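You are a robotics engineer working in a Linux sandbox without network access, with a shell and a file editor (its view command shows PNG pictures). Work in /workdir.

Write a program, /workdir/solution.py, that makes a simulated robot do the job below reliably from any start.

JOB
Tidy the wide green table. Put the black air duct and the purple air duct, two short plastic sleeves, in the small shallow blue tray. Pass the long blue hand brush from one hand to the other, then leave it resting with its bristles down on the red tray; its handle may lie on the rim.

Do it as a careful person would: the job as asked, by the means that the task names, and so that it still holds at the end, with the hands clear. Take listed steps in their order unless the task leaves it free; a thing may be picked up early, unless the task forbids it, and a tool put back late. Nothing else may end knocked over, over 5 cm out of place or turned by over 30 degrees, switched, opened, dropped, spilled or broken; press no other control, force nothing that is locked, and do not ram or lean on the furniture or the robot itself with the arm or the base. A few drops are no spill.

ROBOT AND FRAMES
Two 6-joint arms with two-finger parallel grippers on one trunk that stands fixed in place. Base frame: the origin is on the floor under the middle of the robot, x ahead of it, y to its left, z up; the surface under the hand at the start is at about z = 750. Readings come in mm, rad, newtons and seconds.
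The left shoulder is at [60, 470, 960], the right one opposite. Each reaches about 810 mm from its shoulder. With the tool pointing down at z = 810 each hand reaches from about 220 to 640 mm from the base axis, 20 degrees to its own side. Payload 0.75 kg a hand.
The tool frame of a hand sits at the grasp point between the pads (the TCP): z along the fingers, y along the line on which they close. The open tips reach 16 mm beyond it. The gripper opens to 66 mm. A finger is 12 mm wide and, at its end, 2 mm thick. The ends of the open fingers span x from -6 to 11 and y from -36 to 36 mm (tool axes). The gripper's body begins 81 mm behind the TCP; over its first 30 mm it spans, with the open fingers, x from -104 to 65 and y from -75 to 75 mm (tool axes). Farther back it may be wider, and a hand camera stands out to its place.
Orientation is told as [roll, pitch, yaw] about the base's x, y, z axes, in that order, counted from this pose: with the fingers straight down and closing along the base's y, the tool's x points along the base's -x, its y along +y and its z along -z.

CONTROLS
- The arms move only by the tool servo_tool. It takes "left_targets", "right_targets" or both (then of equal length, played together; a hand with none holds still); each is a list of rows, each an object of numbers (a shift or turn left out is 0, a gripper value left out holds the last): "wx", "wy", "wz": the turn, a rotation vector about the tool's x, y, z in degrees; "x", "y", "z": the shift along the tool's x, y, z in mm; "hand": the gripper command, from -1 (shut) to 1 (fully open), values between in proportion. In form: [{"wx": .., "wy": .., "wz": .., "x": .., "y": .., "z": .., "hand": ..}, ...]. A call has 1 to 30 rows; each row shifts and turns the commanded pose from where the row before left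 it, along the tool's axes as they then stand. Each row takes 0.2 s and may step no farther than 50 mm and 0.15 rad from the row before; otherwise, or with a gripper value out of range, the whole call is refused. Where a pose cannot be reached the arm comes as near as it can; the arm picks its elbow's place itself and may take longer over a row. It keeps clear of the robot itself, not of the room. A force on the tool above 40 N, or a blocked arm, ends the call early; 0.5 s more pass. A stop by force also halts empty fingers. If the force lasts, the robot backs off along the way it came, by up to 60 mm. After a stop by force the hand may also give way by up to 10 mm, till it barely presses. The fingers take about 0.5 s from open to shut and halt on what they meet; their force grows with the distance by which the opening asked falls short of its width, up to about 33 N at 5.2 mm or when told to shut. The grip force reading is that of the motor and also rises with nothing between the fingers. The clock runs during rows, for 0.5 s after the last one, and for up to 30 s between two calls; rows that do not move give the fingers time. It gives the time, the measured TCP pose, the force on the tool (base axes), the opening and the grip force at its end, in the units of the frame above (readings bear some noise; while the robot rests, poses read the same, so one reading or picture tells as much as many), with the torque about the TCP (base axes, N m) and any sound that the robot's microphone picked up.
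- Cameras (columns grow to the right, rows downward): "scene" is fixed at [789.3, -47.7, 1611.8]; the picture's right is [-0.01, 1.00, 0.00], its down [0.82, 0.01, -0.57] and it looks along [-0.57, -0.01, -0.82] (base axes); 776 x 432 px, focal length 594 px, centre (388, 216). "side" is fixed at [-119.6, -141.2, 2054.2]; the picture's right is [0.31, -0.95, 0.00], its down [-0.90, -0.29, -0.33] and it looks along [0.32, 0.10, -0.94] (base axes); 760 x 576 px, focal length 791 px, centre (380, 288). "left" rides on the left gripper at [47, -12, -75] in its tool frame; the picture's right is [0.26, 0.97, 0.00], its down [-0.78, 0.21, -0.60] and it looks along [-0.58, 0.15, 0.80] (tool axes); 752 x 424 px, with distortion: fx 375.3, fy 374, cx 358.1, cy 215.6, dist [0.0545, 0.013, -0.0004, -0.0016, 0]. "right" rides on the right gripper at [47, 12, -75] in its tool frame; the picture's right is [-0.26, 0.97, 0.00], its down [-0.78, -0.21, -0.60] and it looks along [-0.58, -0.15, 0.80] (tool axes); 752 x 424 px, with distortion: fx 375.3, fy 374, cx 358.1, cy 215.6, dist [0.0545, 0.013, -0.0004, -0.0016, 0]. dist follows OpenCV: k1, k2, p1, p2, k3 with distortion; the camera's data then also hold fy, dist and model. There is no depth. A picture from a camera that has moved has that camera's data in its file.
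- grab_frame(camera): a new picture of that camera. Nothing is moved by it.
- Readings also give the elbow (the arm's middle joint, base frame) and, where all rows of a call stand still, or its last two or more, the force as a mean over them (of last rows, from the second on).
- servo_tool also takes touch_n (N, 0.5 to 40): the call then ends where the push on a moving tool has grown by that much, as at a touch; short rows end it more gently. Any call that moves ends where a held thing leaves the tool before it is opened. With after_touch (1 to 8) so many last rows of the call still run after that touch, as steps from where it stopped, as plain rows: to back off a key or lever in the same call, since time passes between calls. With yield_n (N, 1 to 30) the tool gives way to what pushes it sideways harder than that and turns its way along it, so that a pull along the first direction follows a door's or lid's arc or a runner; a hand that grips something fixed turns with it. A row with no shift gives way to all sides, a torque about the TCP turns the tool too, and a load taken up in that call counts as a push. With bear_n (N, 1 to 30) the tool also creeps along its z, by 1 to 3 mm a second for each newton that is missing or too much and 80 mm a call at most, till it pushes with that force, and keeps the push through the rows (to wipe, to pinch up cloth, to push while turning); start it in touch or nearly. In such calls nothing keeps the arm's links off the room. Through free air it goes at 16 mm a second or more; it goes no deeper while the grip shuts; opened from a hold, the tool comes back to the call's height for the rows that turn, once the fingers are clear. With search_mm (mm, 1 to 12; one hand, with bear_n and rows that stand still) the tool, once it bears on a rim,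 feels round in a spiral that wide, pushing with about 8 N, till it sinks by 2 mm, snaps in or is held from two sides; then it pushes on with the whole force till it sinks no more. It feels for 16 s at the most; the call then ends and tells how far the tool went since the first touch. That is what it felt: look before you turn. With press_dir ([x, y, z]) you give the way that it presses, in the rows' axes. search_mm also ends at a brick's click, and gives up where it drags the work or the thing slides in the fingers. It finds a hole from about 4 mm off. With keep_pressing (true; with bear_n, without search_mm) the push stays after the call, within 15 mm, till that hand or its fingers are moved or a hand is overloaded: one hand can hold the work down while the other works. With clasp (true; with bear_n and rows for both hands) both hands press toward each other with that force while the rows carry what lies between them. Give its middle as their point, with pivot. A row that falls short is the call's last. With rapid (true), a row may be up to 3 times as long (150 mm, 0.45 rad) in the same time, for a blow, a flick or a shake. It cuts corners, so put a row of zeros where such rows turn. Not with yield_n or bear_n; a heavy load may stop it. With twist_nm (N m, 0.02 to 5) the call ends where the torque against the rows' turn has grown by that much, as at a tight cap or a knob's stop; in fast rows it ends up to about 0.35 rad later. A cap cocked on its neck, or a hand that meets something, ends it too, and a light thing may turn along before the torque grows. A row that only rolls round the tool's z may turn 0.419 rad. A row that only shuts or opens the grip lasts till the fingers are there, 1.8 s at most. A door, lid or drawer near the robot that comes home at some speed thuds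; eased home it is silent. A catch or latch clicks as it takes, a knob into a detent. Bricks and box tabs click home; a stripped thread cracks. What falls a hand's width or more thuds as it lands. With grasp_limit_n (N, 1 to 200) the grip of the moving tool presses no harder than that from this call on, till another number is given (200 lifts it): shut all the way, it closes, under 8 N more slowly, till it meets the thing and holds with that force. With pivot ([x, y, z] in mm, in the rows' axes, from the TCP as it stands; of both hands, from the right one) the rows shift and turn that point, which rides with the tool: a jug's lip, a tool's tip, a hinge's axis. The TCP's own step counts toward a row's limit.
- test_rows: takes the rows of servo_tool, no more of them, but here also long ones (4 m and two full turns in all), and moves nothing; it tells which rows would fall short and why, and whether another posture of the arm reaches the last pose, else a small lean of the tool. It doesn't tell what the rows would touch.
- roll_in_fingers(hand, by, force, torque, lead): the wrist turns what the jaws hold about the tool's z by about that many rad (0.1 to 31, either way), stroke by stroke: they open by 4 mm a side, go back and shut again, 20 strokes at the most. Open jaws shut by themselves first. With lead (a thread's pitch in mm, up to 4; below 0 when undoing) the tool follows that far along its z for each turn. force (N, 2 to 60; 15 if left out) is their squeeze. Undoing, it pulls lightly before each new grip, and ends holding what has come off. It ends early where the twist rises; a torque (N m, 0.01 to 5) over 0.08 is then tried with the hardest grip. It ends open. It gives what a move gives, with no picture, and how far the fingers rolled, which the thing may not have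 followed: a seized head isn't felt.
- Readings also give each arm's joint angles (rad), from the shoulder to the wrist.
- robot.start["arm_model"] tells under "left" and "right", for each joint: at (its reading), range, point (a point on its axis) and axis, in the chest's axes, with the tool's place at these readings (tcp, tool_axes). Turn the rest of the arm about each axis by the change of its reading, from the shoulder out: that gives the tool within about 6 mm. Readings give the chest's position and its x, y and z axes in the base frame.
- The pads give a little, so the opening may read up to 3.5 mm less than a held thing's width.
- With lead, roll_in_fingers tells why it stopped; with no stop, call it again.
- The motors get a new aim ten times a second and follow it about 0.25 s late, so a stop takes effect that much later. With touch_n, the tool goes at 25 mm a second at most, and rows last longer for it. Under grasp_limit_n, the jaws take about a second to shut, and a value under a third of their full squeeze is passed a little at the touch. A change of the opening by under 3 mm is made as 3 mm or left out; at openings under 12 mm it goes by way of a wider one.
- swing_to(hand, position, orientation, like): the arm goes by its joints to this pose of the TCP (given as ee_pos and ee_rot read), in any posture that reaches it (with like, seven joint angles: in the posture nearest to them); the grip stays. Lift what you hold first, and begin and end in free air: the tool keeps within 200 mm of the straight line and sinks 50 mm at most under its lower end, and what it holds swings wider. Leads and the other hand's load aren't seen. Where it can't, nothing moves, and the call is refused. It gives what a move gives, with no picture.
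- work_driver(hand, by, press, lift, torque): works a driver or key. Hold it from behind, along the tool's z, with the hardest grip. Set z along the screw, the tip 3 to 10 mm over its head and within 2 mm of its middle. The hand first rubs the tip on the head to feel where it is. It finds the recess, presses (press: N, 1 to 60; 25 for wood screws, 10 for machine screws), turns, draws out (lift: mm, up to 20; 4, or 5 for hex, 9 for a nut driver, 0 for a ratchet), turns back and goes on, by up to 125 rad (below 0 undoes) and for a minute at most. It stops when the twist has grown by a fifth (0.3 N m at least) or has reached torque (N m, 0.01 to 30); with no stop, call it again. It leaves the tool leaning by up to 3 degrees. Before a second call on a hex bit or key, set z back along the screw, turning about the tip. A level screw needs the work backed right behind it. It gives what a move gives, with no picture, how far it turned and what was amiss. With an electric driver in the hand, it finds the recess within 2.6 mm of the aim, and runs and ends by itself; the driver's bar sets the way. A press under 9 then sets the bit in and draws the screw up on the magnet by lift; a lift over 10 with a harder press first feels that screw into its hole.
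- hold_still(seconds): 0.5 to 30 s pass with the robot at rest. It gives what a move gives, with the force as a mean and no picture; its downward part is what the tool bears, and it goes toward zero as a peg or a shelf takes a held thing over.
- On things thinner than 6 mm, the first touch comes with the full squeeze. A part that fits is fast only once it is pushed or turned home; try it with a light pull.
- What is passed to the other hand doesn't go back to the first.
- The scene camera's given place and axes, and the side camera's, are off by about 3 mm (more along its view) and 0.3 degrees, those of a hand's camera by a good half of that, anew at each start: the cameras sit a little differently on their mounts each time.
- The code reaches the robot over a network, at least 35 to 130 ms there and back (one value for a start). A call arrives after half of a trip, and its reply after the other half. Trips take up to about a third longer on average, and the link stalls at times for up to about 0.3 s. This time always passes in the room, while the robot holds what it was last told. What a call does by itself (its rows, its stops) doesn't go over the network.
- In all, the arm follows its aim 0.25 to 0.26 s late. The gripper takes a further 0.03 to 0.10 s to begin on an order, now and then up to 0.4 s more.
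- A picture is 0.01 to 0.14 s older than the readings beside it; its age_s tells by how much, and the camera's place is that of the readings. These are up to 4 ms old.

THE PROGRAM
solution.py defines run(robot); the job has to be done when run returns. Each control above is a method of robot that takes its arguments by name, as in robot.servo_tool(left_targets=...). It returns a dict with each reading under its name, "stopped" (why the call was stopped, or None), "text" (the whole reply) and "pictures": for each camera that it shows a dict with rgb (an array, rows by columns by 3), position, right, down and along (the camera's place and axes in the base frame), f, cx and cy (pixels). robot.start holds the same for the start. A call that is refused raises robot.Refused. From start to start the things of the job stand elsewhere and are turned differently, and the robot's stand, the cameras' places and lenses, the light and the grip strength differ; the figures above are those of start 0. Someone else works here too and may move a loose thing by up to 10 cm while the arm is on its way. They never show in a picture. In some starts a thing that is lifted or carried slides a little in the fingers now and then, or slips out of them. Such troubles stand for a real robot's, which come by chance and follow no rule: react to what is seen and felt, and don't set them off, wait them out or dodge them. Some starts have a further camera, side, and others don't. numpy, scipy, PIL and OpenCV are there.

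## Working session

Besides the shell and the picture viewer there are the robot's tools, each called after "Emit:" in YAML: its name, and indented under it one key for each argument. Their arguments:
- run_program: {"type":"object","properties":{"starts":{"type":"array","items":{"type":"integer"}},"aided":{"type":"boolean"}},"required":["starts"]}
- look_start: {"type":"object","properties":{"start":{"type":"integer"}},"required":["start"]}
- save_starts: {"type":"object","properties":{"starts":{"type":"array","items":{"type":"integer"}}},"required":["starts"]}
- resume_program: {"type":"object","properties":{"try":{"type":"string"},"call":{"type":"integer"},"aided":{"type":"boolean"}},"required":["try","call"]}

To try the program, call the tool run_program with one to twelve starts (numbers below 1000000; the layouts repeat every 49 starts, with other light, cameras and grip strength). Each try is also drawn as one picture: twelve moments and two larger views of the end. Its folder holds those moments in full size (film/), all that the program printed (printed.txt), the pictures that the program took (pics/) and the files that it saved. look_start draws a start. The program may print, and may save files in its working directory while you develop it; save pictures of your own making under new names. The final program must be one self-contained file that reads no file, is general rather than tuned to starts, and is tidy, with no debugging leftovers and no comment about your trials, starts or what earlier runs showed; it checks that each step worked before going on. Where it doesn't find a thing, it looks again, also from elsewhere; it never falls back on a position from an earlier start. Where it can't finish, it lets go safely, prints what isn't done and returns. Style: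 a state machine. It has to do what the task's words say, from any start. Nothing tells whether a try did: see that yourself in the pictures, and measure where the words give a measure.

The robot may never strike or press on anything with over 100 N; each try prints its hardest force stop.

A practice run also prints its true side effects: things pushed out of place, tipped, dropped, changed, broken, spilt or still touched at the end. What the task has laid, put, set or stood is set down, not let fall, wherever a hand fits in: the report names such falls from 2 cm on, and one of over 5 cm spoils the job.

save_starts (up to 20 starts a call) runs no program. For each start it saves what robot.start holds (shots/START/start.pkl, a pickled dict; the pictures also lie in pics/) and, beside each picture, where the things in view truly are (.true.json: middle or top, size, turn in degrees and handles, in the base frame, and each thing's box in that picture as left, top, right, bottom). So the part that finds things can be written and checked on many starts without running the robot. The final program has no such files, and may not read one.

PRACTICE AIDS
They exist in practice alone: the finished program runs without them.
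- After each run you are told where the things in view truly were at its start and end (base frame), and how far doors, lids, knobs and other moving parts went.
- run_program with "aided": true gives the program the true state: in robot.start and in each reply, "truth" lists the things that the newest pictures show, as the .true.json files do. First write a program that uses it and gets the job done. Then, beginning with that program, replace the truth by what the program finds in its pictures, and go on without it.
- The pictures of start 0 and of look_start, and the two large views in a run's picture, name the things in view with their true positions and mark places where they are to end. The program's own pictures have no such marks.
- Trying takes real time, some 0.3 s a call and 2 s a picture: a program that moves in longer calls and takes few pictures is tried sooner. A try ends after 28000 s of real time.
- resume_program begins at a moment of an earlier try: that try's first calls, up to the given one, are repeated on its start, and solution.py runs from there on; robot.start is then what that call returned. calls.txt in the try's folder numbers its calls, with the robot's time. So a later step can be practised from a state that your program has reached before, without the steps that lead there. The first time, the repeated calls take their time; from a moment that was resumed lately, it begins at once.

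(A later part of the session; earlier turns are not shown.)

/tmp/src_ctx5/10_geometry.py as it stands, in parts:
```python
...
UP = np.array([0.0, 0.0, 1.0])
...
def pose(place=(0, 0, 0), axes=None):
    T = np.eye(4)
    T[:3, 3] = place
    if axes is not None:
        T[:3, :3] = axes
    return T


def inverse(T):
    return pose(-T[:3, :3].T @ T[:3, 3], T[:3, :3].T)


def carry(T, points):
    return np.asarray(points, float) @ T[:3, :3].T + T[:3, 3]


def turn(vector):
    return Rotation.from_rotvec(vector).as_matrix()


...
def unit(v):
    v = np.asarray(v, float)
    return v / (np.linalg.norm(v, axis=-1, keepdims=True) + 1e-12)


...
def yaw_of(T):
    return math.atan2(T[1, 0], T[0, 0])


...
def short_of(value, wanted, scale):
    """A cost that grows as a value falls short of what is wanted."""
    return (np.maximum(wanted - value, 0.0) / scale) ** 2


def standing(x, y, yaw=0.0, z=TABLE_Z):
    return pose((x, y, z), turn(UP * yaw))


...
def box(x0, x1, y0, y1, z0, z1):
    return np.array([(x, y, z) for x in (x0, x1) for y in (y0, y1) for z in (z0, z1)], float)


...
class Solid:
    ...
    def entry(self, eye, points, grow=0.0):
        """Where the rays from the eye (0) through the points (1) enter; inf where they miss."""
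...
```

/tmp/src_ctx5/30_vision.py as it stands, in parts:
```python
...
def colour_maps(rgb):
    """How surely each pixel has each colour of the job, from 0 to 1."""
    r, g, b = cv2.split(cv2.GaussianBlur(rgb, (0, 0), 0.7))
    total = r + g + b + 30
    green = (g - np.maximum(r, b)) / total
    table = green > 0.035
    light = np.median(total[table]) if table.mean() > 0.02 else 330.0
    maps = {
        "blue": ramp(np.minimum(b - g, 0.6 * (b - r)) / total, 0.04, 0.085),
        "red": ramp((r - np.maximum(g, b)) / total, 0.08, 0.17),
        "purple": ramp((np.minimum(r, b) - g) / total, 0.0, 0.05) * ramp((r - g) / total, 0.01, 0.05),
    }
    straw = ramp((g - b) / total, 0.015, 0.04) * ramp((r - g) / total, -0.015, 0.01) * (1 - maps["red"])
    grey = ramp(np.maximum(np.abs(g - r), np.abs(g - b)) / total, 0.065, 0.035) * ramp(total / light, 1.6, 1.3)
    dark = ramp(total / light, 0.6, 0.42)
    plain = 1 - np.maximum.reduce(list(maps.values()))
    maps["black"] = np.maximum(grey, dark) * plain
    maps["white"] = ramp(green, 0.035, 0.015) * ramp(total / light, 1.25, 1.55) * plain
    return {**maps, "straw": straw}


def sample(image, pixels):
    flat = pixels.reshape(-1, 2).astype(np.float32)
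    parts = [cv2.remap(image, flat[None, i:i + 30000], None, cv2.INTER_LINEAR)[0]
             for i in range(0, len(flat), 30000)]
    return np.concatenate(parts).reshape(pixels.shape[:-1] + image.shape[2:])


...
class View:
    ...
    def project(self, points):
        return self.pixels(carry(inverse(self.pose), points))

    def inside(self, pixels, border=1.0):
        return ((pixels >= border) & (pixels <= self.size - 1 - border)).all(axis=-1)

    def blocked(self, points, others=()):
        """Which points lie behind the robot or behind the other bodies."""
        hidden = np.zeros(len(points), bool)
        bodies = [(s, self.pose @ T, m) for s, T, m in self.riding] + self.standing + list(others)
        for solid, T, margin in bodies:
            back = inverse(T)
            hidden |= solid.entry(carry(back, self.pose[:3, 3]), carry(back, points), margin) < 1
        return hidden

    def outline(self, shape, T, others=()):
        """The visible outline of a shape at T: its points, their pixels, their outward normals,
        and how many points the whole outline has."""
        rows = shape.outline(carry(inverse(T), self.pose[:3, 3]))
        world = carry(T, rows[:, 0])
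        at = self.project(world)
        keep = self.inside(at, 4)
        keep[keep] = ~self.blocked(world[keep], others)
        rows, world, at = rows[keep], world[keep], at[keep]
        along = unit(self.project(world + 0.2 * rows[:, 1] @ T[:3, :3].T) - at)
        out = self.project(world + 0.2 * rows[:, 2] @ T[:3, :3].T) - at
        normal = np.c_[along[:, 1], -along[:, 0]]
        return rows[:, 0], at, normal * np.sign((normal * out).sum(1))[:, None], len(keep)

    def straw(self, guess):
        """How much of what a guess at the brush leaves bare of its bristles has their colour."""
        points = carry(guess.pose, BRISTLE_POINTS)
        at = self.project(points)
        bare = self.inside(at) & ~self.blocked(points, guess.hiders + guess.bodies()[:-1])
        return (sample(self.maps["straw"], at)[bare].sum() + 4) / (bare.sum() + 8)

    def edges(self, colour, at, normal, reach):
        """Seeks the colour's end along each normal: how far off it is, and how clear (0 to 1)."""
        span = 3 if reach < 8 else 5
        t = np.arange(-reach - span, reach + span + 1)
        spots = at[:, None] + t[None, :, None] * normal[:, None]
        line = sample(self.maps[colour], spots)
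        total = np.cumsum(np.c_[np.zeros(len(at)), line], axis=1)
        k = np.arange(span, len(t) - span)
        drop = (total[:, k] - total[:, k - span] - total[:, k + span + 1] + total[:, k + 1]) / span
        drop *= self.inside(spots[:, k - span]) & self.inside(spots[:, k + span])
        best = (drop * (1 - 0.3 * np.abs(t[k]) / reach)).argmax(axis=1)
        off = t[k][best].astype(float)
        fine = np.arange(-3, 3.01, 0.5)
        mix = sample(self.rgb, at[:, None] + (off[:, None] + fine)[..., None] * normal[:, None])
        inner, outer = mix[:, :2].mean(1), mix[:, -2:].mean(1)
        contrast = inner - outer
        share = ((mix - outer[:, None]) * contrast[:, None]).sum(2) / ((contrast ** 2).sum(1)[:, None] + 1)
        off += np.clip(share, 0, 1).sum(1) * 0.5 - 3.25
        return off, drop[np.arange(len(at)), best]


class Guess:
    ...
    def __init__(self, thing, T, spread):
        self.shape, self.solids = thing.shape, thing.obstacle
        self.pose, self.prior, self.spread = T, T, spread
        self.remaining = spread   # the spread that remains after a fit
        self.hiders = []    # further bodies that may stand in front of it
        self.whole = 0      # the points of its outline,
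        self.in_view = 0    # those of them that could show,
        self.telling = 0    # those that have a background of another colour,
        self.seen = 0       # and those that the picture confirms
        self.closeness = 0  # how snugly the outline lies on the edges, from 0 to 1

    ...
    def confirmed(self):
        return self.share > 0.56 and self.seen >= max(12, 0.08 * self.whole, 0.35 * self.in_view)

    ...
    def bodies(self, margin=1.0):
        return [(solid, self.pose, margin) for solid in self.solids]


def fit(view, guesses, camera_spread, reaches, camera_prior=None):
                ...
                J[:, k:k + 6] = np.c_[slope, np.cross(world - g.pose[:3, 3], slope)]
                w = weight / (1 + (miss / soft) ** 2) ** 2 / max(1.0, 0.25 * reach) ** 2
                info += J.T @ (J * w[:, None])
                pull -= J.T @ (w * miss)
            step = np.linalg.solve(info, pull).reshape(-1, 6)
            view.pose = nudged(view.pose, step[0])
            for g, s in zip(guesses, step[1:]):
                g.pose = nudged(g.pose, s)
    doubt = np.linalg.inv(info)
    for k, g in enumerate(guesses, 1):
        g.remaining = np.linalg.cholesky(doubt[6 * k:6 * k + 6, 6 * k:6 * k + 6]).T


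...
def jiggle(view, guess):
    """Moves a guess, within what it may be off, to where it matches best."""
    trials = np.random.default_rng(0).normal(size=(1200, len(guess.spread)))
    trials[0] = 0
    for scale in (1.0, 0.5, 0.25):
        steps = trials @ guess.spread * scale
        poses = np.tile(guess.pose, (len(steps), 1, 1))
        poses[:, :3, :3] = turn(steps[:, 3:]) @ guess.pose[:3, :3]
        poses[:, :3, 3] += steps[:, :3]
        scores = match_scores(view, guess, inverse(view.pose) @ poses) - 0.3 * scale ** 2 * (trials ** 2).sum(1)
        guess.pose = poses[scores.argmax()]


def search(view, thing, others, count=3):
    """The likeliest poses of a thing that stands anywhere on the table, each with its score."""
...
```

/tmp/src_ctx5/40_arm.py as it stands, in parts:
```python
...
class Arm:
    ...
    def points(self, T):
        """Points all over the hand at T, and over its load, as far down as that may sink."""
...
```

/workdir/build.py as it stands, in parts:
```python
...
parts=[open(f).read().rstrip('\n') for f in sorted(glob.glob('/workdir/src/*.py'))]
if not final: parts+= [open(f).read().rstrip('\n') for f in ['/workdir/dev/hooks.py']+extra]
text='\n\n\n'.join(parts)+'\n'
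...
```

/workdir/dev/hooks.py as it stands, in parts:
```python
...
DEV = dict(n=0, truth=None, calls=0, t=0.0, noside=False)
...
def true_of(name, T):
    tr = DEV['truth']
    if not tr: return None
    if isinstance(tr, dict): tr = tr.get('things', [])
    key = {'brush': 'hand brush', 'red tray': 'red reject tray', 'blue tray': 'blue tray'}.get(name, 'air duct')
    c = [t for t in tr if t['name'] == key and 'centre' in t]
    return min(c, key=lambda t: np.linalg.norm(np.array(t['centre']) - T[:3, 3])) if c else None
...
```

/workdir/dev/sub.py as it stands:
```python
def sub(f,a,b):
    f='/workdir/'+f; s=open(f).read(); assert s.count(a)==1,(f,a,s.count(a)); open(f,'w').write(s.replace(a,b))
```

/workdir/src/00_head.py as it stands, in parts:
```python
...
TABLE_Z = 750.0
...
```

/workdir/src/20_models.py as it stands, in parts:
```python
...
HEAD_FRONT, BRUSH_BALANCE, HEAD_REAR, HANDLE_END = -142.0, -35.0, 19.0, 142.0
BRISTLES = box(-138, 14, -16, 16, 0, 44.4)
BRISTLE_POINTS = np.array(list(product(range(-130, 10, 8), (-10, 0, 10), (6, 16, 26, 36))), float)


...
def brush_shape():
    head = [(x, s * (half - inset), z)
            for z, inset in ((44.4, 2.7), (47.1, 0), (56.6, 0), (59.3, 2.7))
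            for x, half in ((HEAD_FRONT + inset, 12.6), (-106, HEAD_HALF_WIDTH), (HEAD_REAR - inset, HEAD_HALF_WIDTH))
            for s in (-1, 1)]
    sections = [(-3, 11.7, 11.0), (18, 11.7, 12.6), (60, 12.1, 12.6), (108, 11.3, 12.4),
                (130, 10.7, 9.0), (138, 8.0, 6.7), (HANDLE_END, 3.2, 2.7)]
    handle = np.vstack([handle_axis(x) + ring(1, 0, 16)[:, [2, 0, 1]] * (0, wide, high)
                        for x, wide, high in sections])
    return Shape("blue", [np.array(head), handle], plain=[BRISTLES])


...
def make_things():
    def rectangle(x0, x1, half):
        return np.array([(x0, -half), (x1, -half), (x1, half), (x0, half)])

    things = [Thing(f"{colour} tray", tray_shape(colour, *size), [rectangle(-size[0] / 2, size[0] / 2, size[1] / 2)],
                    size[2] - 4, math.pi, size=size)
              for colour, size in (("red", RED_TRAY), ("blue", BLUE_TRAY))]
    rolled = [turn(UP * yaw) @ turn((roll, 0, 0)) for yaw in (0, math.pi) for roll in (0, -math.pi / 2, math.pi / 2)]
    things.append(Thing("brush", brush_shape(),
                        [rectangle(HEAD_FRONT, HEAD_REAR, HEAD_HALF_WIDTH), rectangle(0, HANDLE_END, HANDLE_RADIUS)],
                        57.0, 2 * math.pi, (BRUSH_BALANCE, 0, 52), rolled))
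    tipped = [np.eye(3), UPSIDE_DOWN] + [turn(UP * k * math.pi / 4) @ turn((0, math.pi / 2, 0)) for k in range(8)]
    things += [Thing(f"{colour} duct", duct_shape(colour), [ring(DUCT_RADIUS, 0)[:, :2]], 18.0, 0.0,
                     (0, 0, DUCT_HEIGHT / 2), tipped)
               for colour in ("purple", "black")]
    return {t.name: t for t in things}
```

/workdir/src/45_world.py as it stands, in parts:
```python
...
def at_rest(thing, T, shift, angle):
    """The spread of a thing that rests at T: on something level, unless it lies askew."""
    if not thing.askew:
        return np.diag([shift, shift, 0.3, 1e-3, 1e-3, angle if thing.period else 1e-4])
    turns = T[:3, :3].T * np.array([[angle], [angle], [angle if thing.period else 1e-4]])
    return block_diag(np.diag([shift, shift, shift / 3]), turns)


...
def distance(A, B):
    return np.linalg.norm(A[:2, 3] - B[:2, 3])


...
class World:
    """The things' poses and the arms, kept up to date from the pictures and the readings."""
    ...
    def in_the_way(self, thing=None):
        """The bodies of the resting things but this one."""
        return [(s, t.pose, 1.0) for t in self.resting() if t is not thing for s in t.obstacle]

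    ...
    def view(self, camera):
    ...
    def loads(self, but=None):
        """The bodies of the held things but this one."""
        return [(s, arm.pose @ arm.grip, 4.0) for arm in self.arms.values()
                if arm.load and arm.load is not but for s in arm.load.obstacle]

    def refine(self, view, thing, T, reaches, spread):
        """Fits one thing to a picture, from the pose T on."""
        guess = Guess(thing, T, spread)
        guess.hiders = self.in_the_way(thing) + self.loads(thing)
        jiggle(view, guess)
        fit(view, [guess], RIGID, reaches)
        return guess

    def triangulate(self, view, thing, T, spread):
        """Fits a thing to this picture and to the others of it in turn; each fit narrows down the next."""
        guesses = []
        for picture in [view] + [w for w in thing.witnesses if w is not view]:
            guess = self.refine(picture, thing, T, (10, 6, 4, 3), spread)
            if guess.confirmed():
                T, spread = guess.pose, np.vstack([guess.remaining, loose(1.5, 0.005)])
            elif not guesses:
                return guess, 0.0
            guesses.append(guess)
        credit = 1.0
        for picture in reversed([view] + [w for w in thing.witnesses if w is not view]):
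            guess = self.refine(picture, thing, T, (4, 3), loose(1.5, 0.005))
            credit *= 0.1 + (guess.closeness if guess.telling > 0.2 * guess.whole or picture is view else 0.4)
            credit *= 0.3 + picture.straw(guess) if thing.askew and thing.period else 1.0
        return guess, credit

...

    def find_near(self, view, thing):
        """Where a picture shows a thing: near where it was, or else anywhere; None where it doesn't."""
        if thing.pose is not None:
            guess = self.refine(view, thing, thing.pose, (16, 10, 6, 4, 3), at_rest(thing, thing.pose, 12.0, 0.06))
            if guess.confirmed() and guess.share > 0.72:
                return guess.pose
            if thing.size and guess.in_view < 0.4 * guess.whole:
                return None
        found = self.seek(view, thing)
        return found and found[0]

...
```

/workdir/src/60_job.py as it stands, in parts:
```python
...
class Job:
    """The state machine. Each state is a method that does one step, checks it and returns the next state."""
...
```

View /tmp/m.png

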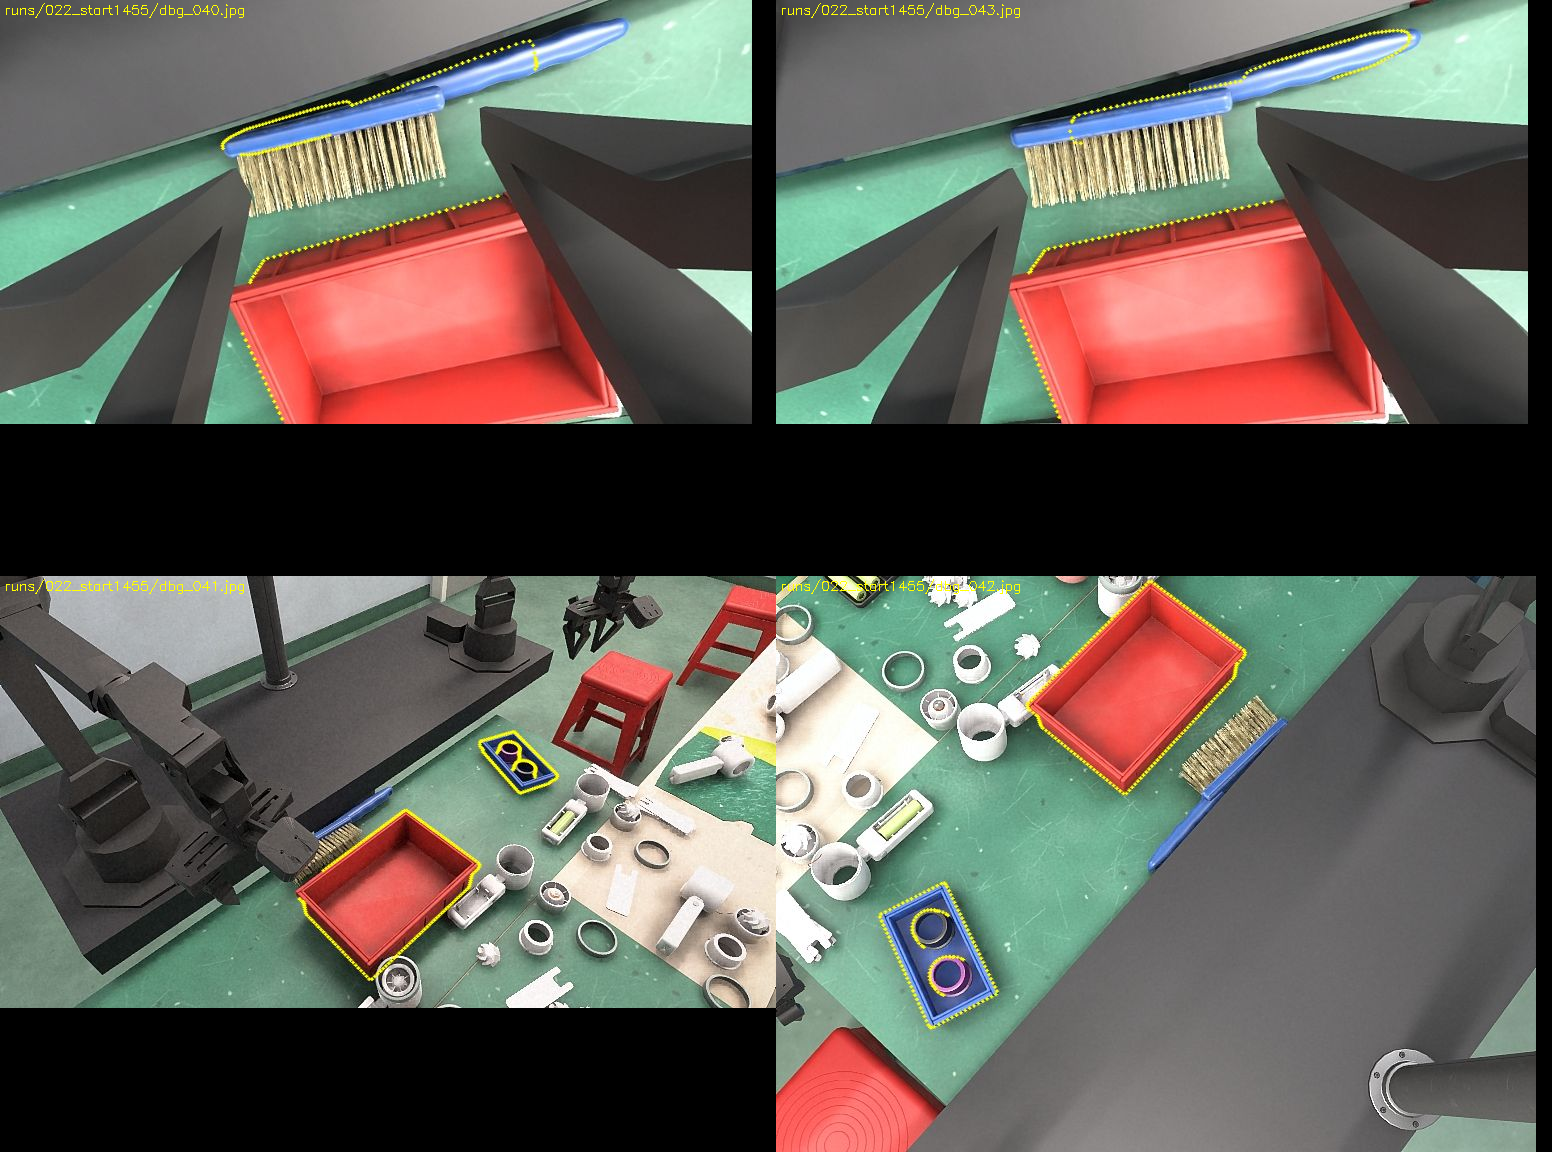

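```bash
cd /workdir; cat > /tmp/p9.py <<'EOF'
import sys; sys.path.insert(0,'/workdir/dev')
from sub import sub
def between(path, a, b):
    t=open('/workdir/'+path).read(); i=t.index(a); return t[i:t.index(b,i)]
sub('src/20_models.py', '''BRISTLES = box(-138, 14, -16, 16, 0, 44.4)
BRISTLE_POINTS = np.array(list(product(range(-130, 10, 8), (-10, 0, 10), (6, 16, 26, 36))), float)
''', '''BRUSH_BLOCKS = [("straw", (-138, -16, 0), (14, 16, 44.4)),   # the brush, roughly: each block's colour and two corners
                ("blue", (HEAD_FRONT, -16, 45), (HEAD_REAR, 16, 59)),
                ("blue", (0, -10.5, 49), (70, 10.5, 71)), ("blue", (70, -10, 54), (139, 10, 75))]
''')
sub('src/20_models.py', 'plain=[BRISTLES])', 'plain=[box(-138, 14, -16, 16, 0, 44.4)])')
sub('src/20_models.py', '''    rolled = [turn(UP * yaw) @ turn((roll, 0, 0)) for yaw in (0, math.pi) for roll in (0, -math.pi / 2, math.pi / 2)]''',
'''    rolled = [turn(UP * yaw) @ turn((k * math.pi / 2, 0, 0)) for yaw in (0, math.pi) for k in range(4)]''')
sub('src/30_vision.py', '''    return {**maps, "straw": straw}''', '''    return {**maps, "straw": cv2.GaussianBlur(straw, (0, 0), 1.5)}''')
sub('src/30_vision.py', between('src/30_vision.py', '    def blocked(', '    def outline('), '''    def first_hit(self, points, others=()):
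        """Where the rays from the camera (0) through the points (1) meet the robot or the other bodies."""
        first = np.full(len(points), np.inf)
        for solid, T, margin in [(s, self.pose @ T, m) for s, T, m in self.riding] + self.standing + list(others):
            back = inverse(T)
            first = np.minimum(first, solid.entry(carry(back, self.pose[:3, 3]), carry(back, points), margin))
        return first

    def blocked(self, points, others=()):
        return self.first_hit(points, others) < 1

''')
sub('src/30_vision.py', between('src/30_vision.py', '    def straw(', '    def edges('), '')
sub('src/30_vision.py', '''        steps = trials @ guess.spread * scale
        poses = np.tile(guess.pose, (len(steps), 1, 1))
        poses[:, :3, :3] = turn(steps[:, 3:]) @ guess.pose[:3, :3]
        poses[:, :3, 3] += steps[:, :3]
''', '''        steps = trials @ guess.spread * scale
        poses = np.tile(guess.pose, (len(steps), 1, 1))
        poses[:, :3, :3] = turn(steps[:, 3:]) @ guess.pose[:3, :3]
        poses[:, :3, 3] += steps[:, :3]
''')
open('/workdir/src/30_vision.py','a').write('''

class Silhouette:
    """The rays of a picture that pass through or close by the brush's colours, about a given point."""

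    def __init__(self, view, point, hiders, lookalikes):
        steps = np.arange(-222, 223, 6.0)
        grid = point + np.stack(np.meshgrid(steps, steps), -1) @ view.pose[:3, :2].T
        self.eye, at, points = view.pose[:3, 3], view.project(grid), grid.reshape(-1, 3)
        self.ends = np.minimum(view.first_hit(points, hiders), (self.eye[2] - TABLE_Z + 3)
                               / np.maximum(self.eye[2] - points[:, 2], 1.0))
        mistakable = view.first_hit(points, lookalikes) < view.first_hit(points)
        usable = view.inside(at) & ((self.ends > 0.6) & ~mistakable).reshape(at.shape[:2])
        blue, straw = (sample(view.maps[colour], at) * usable for colour in ("blue", "straw"))
        straw *= cv2.dilate(blue, np.ones((17, 17)))
        keep = (usable & (cv2.dilate(np.maximum(blue, straw), np.ones((7, 7))) > 0.5)).ravel()
        self.rays, self.ends = (points - self.eye)[keep].astype(np.float32), self.ends[keep].astype(np.float32)
        self.gains = {"blue": (2 * blue - 1).ravel()[keep], "straw": (straw - 0.3 - 0.5 * blue).ravel()[keep]}

    def scores(self, poses):
        """For each pose of the brush: the rays that it explains, less those that speak against it."""
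        back = poses[:, :3, :3].transpose(0, 2, 1).astype(np.float32)
        eye = back @ (self.eye - poses[:, :3, 3])[..., None].astype(np.float32)
        rate = 1 / (back @ self.rays.T + np.float32(1e-6))
        first, gain = self.ends, 0.0
        for colour, *corners in BRUSH_BLOCKS:
            a, b = ((np.float32(corner)[:, None] - eye) * rate for corner in corners)
            enter, leave = np.minimum(a, b).max(axis=1), np.maximum(a, b).min(axis=1)
            hit = (enter < leave) & (enter < first)
            first, gain = np.where(hit, enter, first), np.where(hit, self.gains[colour], gain)
        return gain.sum(axis=1)


def match_brush(silhouettes, starts):
    """Climbs from these poses of the brush to the one that best explains the pictures: its pose and its score."""
    def scores(poses):
        sunk = TABLE_Z - (poses[:, 2, :3] @ corners.T + poses[:, 2, 3:]).min(axis=1)
        return sum(s.scores(poses) for s in silhouettes) - short_of(-sunk, -2, 1) - short_of(sunk, -35, 4)

    corners = np.vstack([box(*np.ravel([low, high], "F")) for _, low, high in BRUSH_BLOCKS])
    rng, pivot = np.random.default_rng(0), pose((BRUSH_BALANCE, 0, 52))
    best = np.array(starts)
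    for count, scale in ((len(best), 1.0), (8, 0.6), (4, 0.4), (2, 0.25), (1, 0.12)):
        best = best[np.argsort(-scores(best))[:count]]
        for _ in range(7):
            steps = rng.normal(size=(len(best), 160 // len(best), 6)) * (30, 14, 14, 0.5, 0.14, 0.14) * scale
            steps *= rng.random(steps.shape) < 0.5
            steps[:, 0] = 0
            moves = np.tile(np.eye(4), steps.shape[:2] + (1, 1))
            moves[..., :3, :3] = turn(steps[..., 3:].reshape(-1, 3)).reshape(steps.shape[:2] + (3, 3))
            moves[..., :3, 3] = steps[..., :3]
            trials = best[:, None] @ pivot @ moves @ inverse(pivot)
            merit = scores(trials.reshape(-1, 4, 4)).reshape(steps.shape[:2])
            best = trials[np.arange(len(best)), merit.argmax(axis=1)]
    return best[0], merit.max()
''')
sub('src/45_world.py', between('src/45_world.py', '    def triangulate(', '    def find_near('), '''    def match_brush(self, views, point, starts):
        """Fits the brush, however it lies about a point, to all these pictures at once: its pose and its score."""
        brush, tray = self.things["brush"], self.things["blue tray"]
        lookalikes = [] if tray.pose is None else [(s, tray.pose, 6.0) for s in tray.shape.solids]
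        return match_brush([Silhouette(v, point, self.in_the_way(brush), lookalikes) for v in views], starts)

    def ways_to_lie(self, view, thing, T):
        """The poses in which a thing may lie if it shows about where it would at T, each with a spread and a score."""
        if not thing.askew:
            return [(T, at_rest(thing, T, 12.0, 0.12), 1.0)]
        point = standing(*T[:2, 3], yaw_of(T), TABLE_Z + thing.top)
        starts = [point @ pose(-attitude @ thing.middle * (0, 1, 1), attitude) for attitude in thing.attitudes]
        if thing.name == "brush":
            T, score = self.match_brush([view] + [w for w in thing.witnesses if w is not view], point[:3, 3], starts)
            return [(T, at_rest(thing, T, 3.0, 0.03), score / 200)]
        depth = np.r_[unit(view.pose[:3, 3] - point[:3, 3]) * thing.top / 2, 0, 0, 0]
        return [(T, np.vstack([at_rest(thing, T, 12.0, 0.2), depth]), 1.0) for T in starts]

    def seek(self, view, thing):
        """Seeks a thing all over a picture: its pose and how surely it is there, or None."""
        places = search(view, thing, self.in_the_way(thing) + self.loads(thing))
        if thing.askew and thing.pose is not None:
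            places.append((standing(*carry(thing.pose, thing.middle * (0, 0, 1))[:2], yaw_of(thing.pose)), 0.7))
        best = None
        for place, score in places:
            for T, spread, credit in self.ways_to_lie(view, thing, place):
                guess = self.refine(view, thing, T, (10, 6, 4, 3), spread)
                merit = score ** (0.3 if thing.askew else 1) * credit * (0.1 + guess.closeness)
                merit *= min(1.0, 2 * guess.in_view / guess.whole)
                if thing.pose is not None:
                    merit /= 1 + (distance(guess.pose, thing.pose) / 120) ** 2
                self.debug_seek(thing, place, merit, guess)  # DEV
                shunned = any(distance(guess.pose, wrong) < 25 for wrong in thing.not_at)
                if guess.confirmed() and score * guess.share > 0.2 and not shunned and (not best or merit > best[1]):
                    best = guess.pose, merit
        return best

''')
sub('src/30_vision.py', '''        self.remaining = spread   # the spread that remains after a fit
''', '')
sub('src/30_vision.py', '''    doubt = np.linalg.inv(info)
    for k, g in enumerate(guesses, 1):
        g.remaining = np.linalg.cholesky(doubt[6 * k:6 * k + 6, 6 * k:6 * k + 6]).T
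''', '')
EOF
python3 /tmp/p9.py; cat >> dev/hooks.py <<'EOF'
_world_seek = World.seek
def _dumping_seek(self, view, thing):
    if thing.askew and thing.period and DEV.get('dump'):
        def plain(v): return dict(v.__dict__, rgb=v.rgb.astype(np.uint8), maps=None, riding=[(s.corners, T, m) for s, T, m in v.riding], standing=[(s.corners, T, m) for s, T, m in v.standing])
        _pickle.dump(dict(view=plain(view), witnesses=[plain(w) for w in thing.witnesses if w is not view], poses={n: t.pose for n, t in self.things.items()},
                          truth=true_of('brush', np.eye(4))), open(f"seek_{DEV['calls']:03d}_{int(view.size[0])}.pkl", 'wb'))
    return _world_seek(self, view, thing)
World.seek = _dumping_seek
EOF
cat > dev/brushonly.py <<'EOF'
# development only: leaves the ducts where they are
_job_init = Job.__init__
def _init(self, robot):
    _job_init(self, robot)
    for d in self.ducts: del self.trays[d]
    self.thing = self.brush
Job.__init__ = _init
EOF
echo "DEV['dump']=True; DEV['seek']=True; DROPS=[('brush',['present']),('brush',['lay'])]" > /tmp/cfg.py; python3 build.py /tmp/cfg.py dev/drop.py dev/brushonly.py; cat /tmp/d0.txt /tmp/d1.txt | sort -n | cut -c1-260
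```

```text
2131 lines dev
```

Emit:
run_program:
  starts: [16,18,20,23,27,30]
  aided: true

```text
start 16: the program ran to its end; ended at 391 s after 123 calls; force stops 0; side effects: fan was pushed out of place; picture: runs/023_start16/film.png
truly, at the start (base frame, mm): air duct middle [309.0, 189.0, 763.0], turned -167.0 degrees; blue tray middle [426.0, 205.0, 764.0], turned 97.0 degrees; air duct middle [433.0, 21.0, 763.0], turned 35.0 degrees; hand brush middle [325.0, -134.0, 789.0], turned -88.0 degrees; red reject tray middle [475.0, -200.0, 785.0], turned -90.0 degrees; fan power button middle [576.0, 195.0, 773.0], slid to -0.0 (shut 0.0, open 2.0); battery cell middle [595.0, 147.0, 768.0], turned -90.0 degrees; fan housing middle [595.0, 190.0, 774.0], turned -90.0 degrees; cell spring middle [595.0, 113.0, 763.0], slid to 1.3 (shut 0.0, open 3.0); motor lead middle [624.0, 261.0, 789.0]; fan power button middle [570.0, -65.0, 773.0], slid to -0.0 (shut 0.0, open 2.0); air duct middle [670.0, 150.0, 763.0], turned -90.0 degrees; fan housing middle [589.0, -70.0, 774.0], turned -95.0 degrees; impeller middle [672.0, 255.0, 789.0], turned -90.0 degrees; handle cover middle [598.0, 336.0, 760.0], turned -6.0 degrees; handle cover middle [601.0, 336.0, 754.0], turned -3.0 degrees
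truly, at the end (base frame, mm): air duct middle [309.0, 189.0, 763.0], turned -167.0 degrees; blue tray middle [426.0, 205.0, 764.0], turned 97.0 degrees; air duct middle [433.0, 21.0, 763.0], turned 35.0 degrees; hand brush middle [518.0, -169.0, 806.0], turned -82.0 degrees; red reject tray middle [519.0, -223.0, 785.0], turned -109.0 degrees; handle cover middle [605.0, -396.0, 782.0], turned -95.0 degrees; trim ring middle [614.0, -308.0, 816.0], turned -95.0 degrees; air duct middle [613.0, -306.0, 799.0], turned -95.0 degrees; impeller middle [613.0, -306.0, 797.0], turned -95.0 degrees; hand fan middle [608.0, -360.0, 775.0], turned -95.0 degrees; handle cover middle [598.0, 336.0, 760.0], turned -6.0 degrees; handle cover middle [604.0, 338.0, 757.0], turned 7.0 degrees; handle cover middle [601.0, 336.0, 754.0], turned -3.0 degrees; fan housing middle [595.0, 190.0, 774.0], turned -90.0 degrees; fan power button middle [675.0, -356.0, 773.0], slid to -0.0 (shut 0.0, open 2.0); trim ring middle [695.0, -308.0, 816.0], turned -90.0 degrees
truly, parts that move: fan power button slides from 0 (shut) to 2 (open) mm: -0 at the start, -0 to -0 on the way, -0 at the end; cell spring slides from 0 (shut) to 3 (open) mm: 1.3 at the start, -0 to 1.3 on the way, -0 at the end; motor shaft turns from 0 (shut) to 360 (open) degrees: 0 at the start, 0 to 0 on the way, 0 at the end
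surv appr pick pres(l49r38N) reco surv stud appr pick appr surv appr surv appr pick appr surv sear sear appr pick appr appr chec
[ 18  27.7] STOP dropping brush present [398,-31,946]
[ 38  92.2] TRAY red reject tray [5,2,0]
[ 40  93.0] TRAY red reject tray [15,-1,0]
[102 322.0] TRAY red reject tray [14,-13,0]
[104 323.8] TRAY red reject tray [9,-11,0]
Not done: brush

start 18: the program ran to its end; ended at 168 s after 45 calls; force stops 0; side effects: brush/tuft0 is still touched; brush/tuft1 is still touched; brush/tuft2 is still touched; brush/tuft3 is still touched; brush/tuft4 is still touched; brush was dropped, not set down; picture: runs/023_start18/film.png
truly, at the start (base frame, mm): air duct middle [342.0, 52.0, 763.0], turned -168.0 degrees; blue tray middle [328.0, 220.0, 764.0], turned -169.0 degrees; air duct middle [420.0, 63.0, 763.0], turned -12.0 degrees; hand brush middle [286.0, -151.0, 789.0], turned -98.0 degrees; red reject tray middle [425.0, -200.0, 785.0], turned -90.0 degrees; fan power button middle [526.0, 195.0, 773.0], slid to -0.0 (shut 0.0, open 2.0); fan power button middle [520.0, -64.0, 773.0], slid to -0.0 (shut 0.0, open 2.0); battery cell middle [545.0, 147.0, 768.0], turned -90.0 degrees; cell spring middle [533.0, -146.0, 764.0], slid to -0.0 (shut 0.0, open 3.0); fan housing middle [545.0, 191.0, 774.0], turned -90.0 degrees; fan housing middle [539.0, -70.0, 774.0], turned -95.0 degrees; trim ring middle [550.0, -308.0, 816.0], turned -90.0 degrees; motor lead middle [573.0, 261.0, 789.0]; air duct middle [550.0, -306.0, 799.0], turned -90.0 degrees; impeller middle [550.0, -306.0, 797.0], turned -90.0 degrees
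truly, at the end (base frame, mm): air duct middle [342.0, 52.0, 763.0], turned -168.0 degrees; blue tray middle [328.0, 220.0, 764.0], turned -169.0 degrees; air duct middle [420.0, 63.0, 763.0], turned -12.0 degrees; hand brush middle [199.0, -111.0, 760.0], turned -88.0 degrees; red reject tray middle [438.0, -200.0, 785.0], turned -94.0 degrees; trim ring middle [550.0, -308.0, 816.0], turned -90.0 degrees; fan power button middle [531.0, -356.0, 773.0], slid to -0.0 (shut 0.0, open 2.0); handle cover middle [550.0, -397.0, 781.0], turned -90.0 degrees; air duct middle [550.0, -306.0, 799.0], turned -90.0 degrees; impeller middle [550.0, -306.0, 797.0], turned -90.0 degrees; hand fan middle [550.0, -360.0, 774.0], turned -90.0 degrees; handle cover middle [548.0, 336.0, 760.0], turned -6.0 degrees; handle cover middle [554.0, 338.0, 757.0], turned 7.0 degrees; handle cover middle [548.0, 338.0, 751.0], turned 4.0 degrees; handle cover middle [551.0, 336.0, 754.0], turned -3.0 degrees; motor lead middle [573.0, 261.0, 789.0]
truly, parts that move: fan power button slides from 0 (shut) to 2 (open) mm: -0 at the start, -0 to -0 on the way, -0 at the end; cell spring slides from 0 (shut) to 3 (open) mm: -0 at the start, -0 to -0 on the way, -0 at the end; motor shaft turns from 0 (shut) to 360 (open) degrees: 0 at the start, 0 to 0 on the way, 0 at the end
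surv appr pick pres(l49r38N) reco surv stud appr sear stud appr sear stud appr chec
[ 18  28.9] STOP dropping brush present [327,-70,944]
[ 19  28.9] TRAY red reject tray [13,0,0]
Not done: brush

start 20: the program ran to its end; ended at 245 s after 116 calls; force stops 0; side effects: none; picture: runs/023_start20/film.png
truly, at the start (base frame, mm): air duct middle [333.0, 138.0, 763.0], turned -45.0 degrees; blue tray middle [293.0, 241.0, 764.0], turned 1.0 degrees; air duct middle [439.0, -19.0, 763.0], turned -100.0 degrees; hand brush middle [274.0, -66.0, 789.0], turned -90.0 degrees; red reject tray middle [425.0, -200.0, 785.0], turned -90.0 degrees; fan power button middle [526.0, 195.0, 773.0], slid to -0.0 (shut 0.0, open 2.0); cell spring middle [533.0, -146.0, 764.0], slid to -0.0 (shut 0.0, open 3.0); fan housing middle [545.0, 190.0, 774.0], turned -90.0 degrees; battery cell middle [545.0, 147.0, 768.0], turned -90.0 degrees; trim ring middle [550.0, -309.0, 816.0], turned -90.0 degrees; motor lead middle [574.0, 261.0, 789.0]; air duct middle [550.0, -306.0, 799.0], turned -90.0 degrees; fan housing middle [539.0, -70.0, 774.0], turned -95.0 degrees; impeller middle [550.0, -306.0, 797.0], turned -90.0 degrees; cell spring middle [545.0, 113.0, 763.0], slid to 1.3 (shut 0.0, open 3.0); handle cover middle [548.0, 336.0, 760.0], turned -6.0 degrees
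truly, at the end (base frame, mm): air duct middle [307.0, 172.0, 763.0], turned -31.0 degrees; blue tray middle [289.0, 275.0, 764.0], turned 20.0 degrees; air duct middle [489.0, -15.0, 763.0], turned -96.0 degrees; hand brush middle [422.0, 96.0, 780.0], turned -87.0 degrees; red reject tray middle [426.0, -205.0, 785.0], turned -89.0 degrees; trim ring middle [550.0, -309.0, 816.0], turned -90.0 degrees; handle cover middle [550.0, -397.0, 781.0], turned -90.0 degrees; air duct middle [550.0, -306.0, 799.0], turned -90.0 degrees; impeller middle [550.0, -306.0, 797.0], turned -90.0 degrees; hand fan middle [550.0, -361.0, 774.0], turned -90.0 degrees; handle cover middle [548.0, 336.0, 760.0], turned -6.0 degrees; handle cover middle [554.0, 338.0, 757.0], turned 7.0 degrees; handle cover middle [548.0, 338.0, 751.0], turned 4.0 degrees; handle cover middle [551.0, 336.0, 754.0], turned -3.0 degrees; motor lead middle [574.0, 261.0, 789.0]; fan power button middle [526.0, 195.0, 773.0], slid to -0.0 (shut 0.0, open 2.0)
truly, parts that move: fan power button slides from 0 (shut) to 2 (open) mm: -0 at the start, -0 to -0 on the way, -0 at the end; cell spring slides from 0 (shut) to 3 (open) mm: -0 at the start, -0 to 1.3 on the way, -0 at the end; motor shaft turns from 0 (shut) to 360 (open) degrees: 0 at the start, 0 to 0 on the way, 0 at the end
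surv appr pick pres(l6r22F) reco surv stud appr pick pres(l6r22F) take lay(r-77f40F) reco surv stud sear stud appr sear stud sear stud appr chec
[ 19  34.1] STOP dropping brush present [348,-20,909]
[ 20  34.1] TRAY blue tray [-4,34,0]
[ 20  34.1] TRAY red reject tray [1,-5,0]
[ 75 117.9] STOP dropping brush lay [368,-117,903]
Not done: brush

start 23: the program ran to its end; ended at 149 s after 82 calls; force stops 0; side effects: brush on the floor; brush was dropped, not set down; picture: runs/023_start23/film.png
truly, at the start (base frame, mm): air duct middle [393.0, 99.0, 763.0], turned -90.0 degrees; blue tray middle [485.0, 274.0, 764.0], turned -86.0 degrees; air duct middle [480.0, 36.0, 763.0], turned -70.0 degrees; hand brush middle [355.0, -126.0, 789.0], turned -84.0 degrees; red reject tray middle [525.0, -150.0, 785.0], turned -90.0 degrees; fan power button middle [626.0, 245.0, 773.0], slid to -0.0 (shut 0.0, open 2.0); battery cell middle [645.0, 197.0, 768.0], turned -90.0 degrees; fan housing middle [645.0, 241.0, 774.0], turned -90.0 degrees; fan housing middle [639.0, -20.0, 774.0], turned -95.0 degrees; motor lead middle [673.0, 311.0, 789.0]; air duct middle [720.0, 200.0, 763.0], turned -90.0 degrees; trim ring middle [650.0, -258.0, 816.0], turned -90.0 degrees; motor shaft middle [722.0, 45.0, 780.0], turned to 0.0 degrees (shut 0.0, open 360.0); air duct middle [650.0, -256.0, 799.0], turned -90.0 degrees; impeller middle [650.0, -256.0, 797.0], turned -90.0 degrees; motor core middle [722.0, 45.0, 764.0], turned -90.0 degrees
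truly, at the end (base frame, mm): air duct middle [393.0, 99.0, 763.0], turned -90.0 degrees; blue tray middle [485.0, 274.0, 764.0], turned -86.0 degrees; air duct middle [526.0, -5.0, 763.0], turned -45.0 degrees; red reject tray middle [526.0, -150.0, 785.0], turned -91.0 degrees; fan power button middle [631.0, -306.0, 773.0], slid to -0.0 (shut 0.0, open 2.0); handle cover middle [650.0, -347.0, 781.0], turned -90.0 degrees; handle cover middle [648.0, 386.0, 760.0], turned -6.0 degrees; trim ring middle [650.0, -258.0, 816.0], turned -90.0 degrees; handle cover middle [648.0, 388.0, 751.0], turned 4.0 degrees; handle cover middle [651.0, 386.0, 754.0], turned -3.0 degrees; handle cover middle [654.0, 388.0, 757.0], turned 7.0 degrees; motor lead middle [673.0, 311.0, 789.0]; hand fan middle [650.0, -310.0, 774.0], turned -90.0 degrees; air duct middle [650.0, -256.0, 799.0], turned -90.0 degrees; impeller middle [650.0, -256.0, 797.0], turned -90.0 degrees; fan housing middle [645.0, 241.0, 774.0], turned -90.0 degrees
truly, parts that move: fan power button slides from 0 (shut) to 2 (open) mm: -0 at the start, -0 to -0 on the way, -0 at the end; motor shaft turns from 0 (shut) to 360 (open) degrees: 0 at the start, 0 to 0 on the way, 0 at the end
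surv appr pick pres(l41r30N) reco surv sear sear stud sear sear chec
[ 20  27.6] STOP dropping brush present [427,11,944]
Not done: brush

start 27: the program ran to its end; ended at 253 s after 163 calls; force stops 0; side effects: fan was pushed out of place; reject tray was pushed out of place; picture: runs/023_start27/film.png
truly, at the start (base frame, mm): air duct middle [323.0, -1.0, 763.0], turned 92.0 degrees; blue tray middle [304.0, 260.0, 764.0], turned -29.0 degrees; air duct middle [440.0, 17.0, 763.0], turned -1.0 degrees; hand brush middle [265.0, -263.0, 789.0], turned 78.0 degrees; red reject tray middle [425.0, -200.0, 785.0], turned -90.0 degrees; cell spring middle [533.0, -146.0, 764.0], slid to -0.0 (shut 0.0, open 3.0); trim ring middle [550.0, -309.0, 816.0], turned -90.0 degrees; air duct middle [550.0, -306.0, 799.0], turned -90.0 degrees; impeller middle [550.0, -306.0, 797.0], turned -90.0 degrees; fan housing middle [539.0, -70.0, 774.0], turned -95.0 degrees; impeller middle [605.0, -160.0, 757.0], turned -90.0 degrees; hand fan middle [550.0, -361.0, 774.0], turned -90.0 degrees; trim ring middle [645.0, -308.0, 816.0], turned -90.0 degrees; handle cover middle [550.0, -397.0, 781.0], turned -90.0 degrees; air duct middle [645.0, -306.0, 799.0], turned -90.0 degrees; impeller middle [645.0, -306.0, 797.0], turned -90.0 degrees
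truly, at the end (base frame, mm): air duct middle [323.0, -1.0, 763.0], turned 92.0 degrees; blue tray middle [304.0, 260.0, 764.0], turned -29.0 degrees; air duct middle [441.0, 17.0, 763.0], turned 1.0 degrees; hand brush middle [433.0, -253.0, 809.0], turned -117.0 degrees; red reject tray middle [462.0, -303.0, 785.0], turned -114.0 degrees; handle cover middle [563.0, -400.0, 782.0], turned -103.0 degrees; trim ring middle [584.0, -314.0, 816.0], turned -103.0 degrees; handle cover middle [548.0, 336.0, 760.0], turned -6.0 degrees; hand fan middle [571.0, -365.0, 774.0], turned -103.0 degrees; air duct middle [584.0, -312.0, 799.0], turned -103.0 degrees; handle cover middle [548.0, 338.0, 751.0], turned 4.0 degrees; handle cover middle [554.0, 338.0, 757.0], turned 7.0 degrees; impeller middle [584.0, -312.0, 797.0], turned -103.0 degrees; fan housing middle [545.0, 190.0, 774.0], turned -90.0 degrees; fan power button middle [626.0, -356.0, 773.0], slid to -0.0 (shut 0.0, open 2.0); trim ring middle [645.0, -308.0, 816.0], turned -90.0 degrees
truly, parts that move: cell spring slides from 0 (shut) to 3 (open) mm: -0 at the start, -0 to -0 on the way, -0 at the end; fan power button slides from 0 (shut) to 2 (open) mm: -0 at the start, -0 to -0 on the way, -0 at the end; motor shaft turns from 0 (shut) to 360 (open) degrees: 0 at the start, 0 to 0 on the way, 0 at the end
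surv appr pick pres(r-56f10F) reco pres(r55r43N) take lay(l55r43N) reco surv stud appr pick appr pick appr appr surv appr pick appr pick appr pick appr appr sear chec
[ 22  34.2] STOP dropping brush present [332,-147,899]
[ 31  46.5] SLID brush [-10,2,14] [-0,-12,-0]
[ 33  46.5] SLID brush [-14,4,9] [-1,-2,-0]
[ 53  71.9] STOP dropping brush lay [389,-26,920]
[ 75 117.0] TRAY red reject tray [2,-5,1]
[ 84 126.9] TRAY red reject tray [6,-5,-1]
[ 89 130.8] TRAY red reject tray [12,-9,0]
[108 166.8] TRAY red reject tray [5,-6,0]
Not done: brush

start 30: the program ran to its end; ended at 154 s after 45 calls; force stops 0; side effects: none; picture: runs/023_start30/film.png
truly, at the start (base frame, mm): air duct middle [434.0, 122.0, 763.0], turned 37.0 degrees; blue tray middle [457.0, 232.0, 764.0], turned -168.0 degrees; air duct middle [476.0, 4.0, 763.0], turned 1.0 degrees; hand brush middle [316.0, -95.0, 789.0], turned -77.0 degrees; red reject tray middle [475.0, -200.0, 785.0], turned -90.0 degrees; fan power button middle [570.0, -64.0, 773.0], slid to -0.0 (shut 0.0, open 2.0); fan housing middle [589.0, -70.0, 774.0], turned -95.0 degrees; trim ring middle [600.0, -308.0, 816.0], turned -90.0 degrees; fan power button middle [576.0, 195.0, 773.0], slid to -0.0 (shut 0.0, open 2.0); air duct middle [600.0, -306.0, 799.0], turned -90.0 degrees; impeller middle [600.0, -306.0, 797.0], turned -90.0 degrees; fan housing middle [595.0, 191.0, 774.0], turned -90.0 degrees; battery cell middle [595.0, 147.0, 768.0], turned -90.0 degrees; impeller middle [655.0, -160.0, 757.0], turned -90.0 degrees; motor lead middle [623.0, 261.0, 789.0]; hand fan middle [600.0, -360.0, 774.0], turned -90.0 degrees
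truly, at the end (base frame, mm): air duct middle [434.0, 122.0, 763.0], turned 37.0 degrees; blue tray middle [457.0, 232.0, 764.0], turned -168.0 degrees; air duct middle [476.0, 4.0, 763.0], turned 1.0 degrees; hand brush middle [289.0, -101.0, 780.0], turned -90.0 degrees; red reject tray middle [477.0, -201.0, 785.0], turned -90.0 degrees; fan power button middle [581.0, -356.0, 773.0], slid to -0.0 (shut 0.0, open 2.0); trim ring middle [600.0, -308.0, 816.0], turned -90.0 degrees; handle cover middle [600.0, -397.0, 781.0], turned -90.0 degrees; air duct middle [600.0, -306.0, 799.0], turned -90.0 degrees; impeller middle [600.0, -306.0, 797.0], turned -90.0 degrees; hand fan middle [600.0, -360.0, 774.0], turned -90.0 degrees; handle cover middle [598.0, 336.0, 760.0], turned -6.0 degrees; handle cover middle [604.0, 338.0, 757.0], turned 7.0 degrees; handle cover middle [601.0, 336.0, 754.0], turned -3.0 degrees; motor lead middle [623.0, 261.0, 789.0]; fan housing middle [595.0, 191.0, 774.0], turned -90.0 degrees
truly, parts that move: fan power button slides from 0 (shut) to 2 (open) mm: -0 at the start, -0 to -0 on the way, -0 at the end; motor shaft turns from 0 (shut) to 360 (open) degrees: 0 at the start, 0 to 0 on the way, 0 at the end
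surv appr pick pres(l6r22F) reco surv stud appr sear stud appr sear stud appr chec
[ 18  32.4] STOP dropping brush present [344,-60,904]
Not done: brush
```

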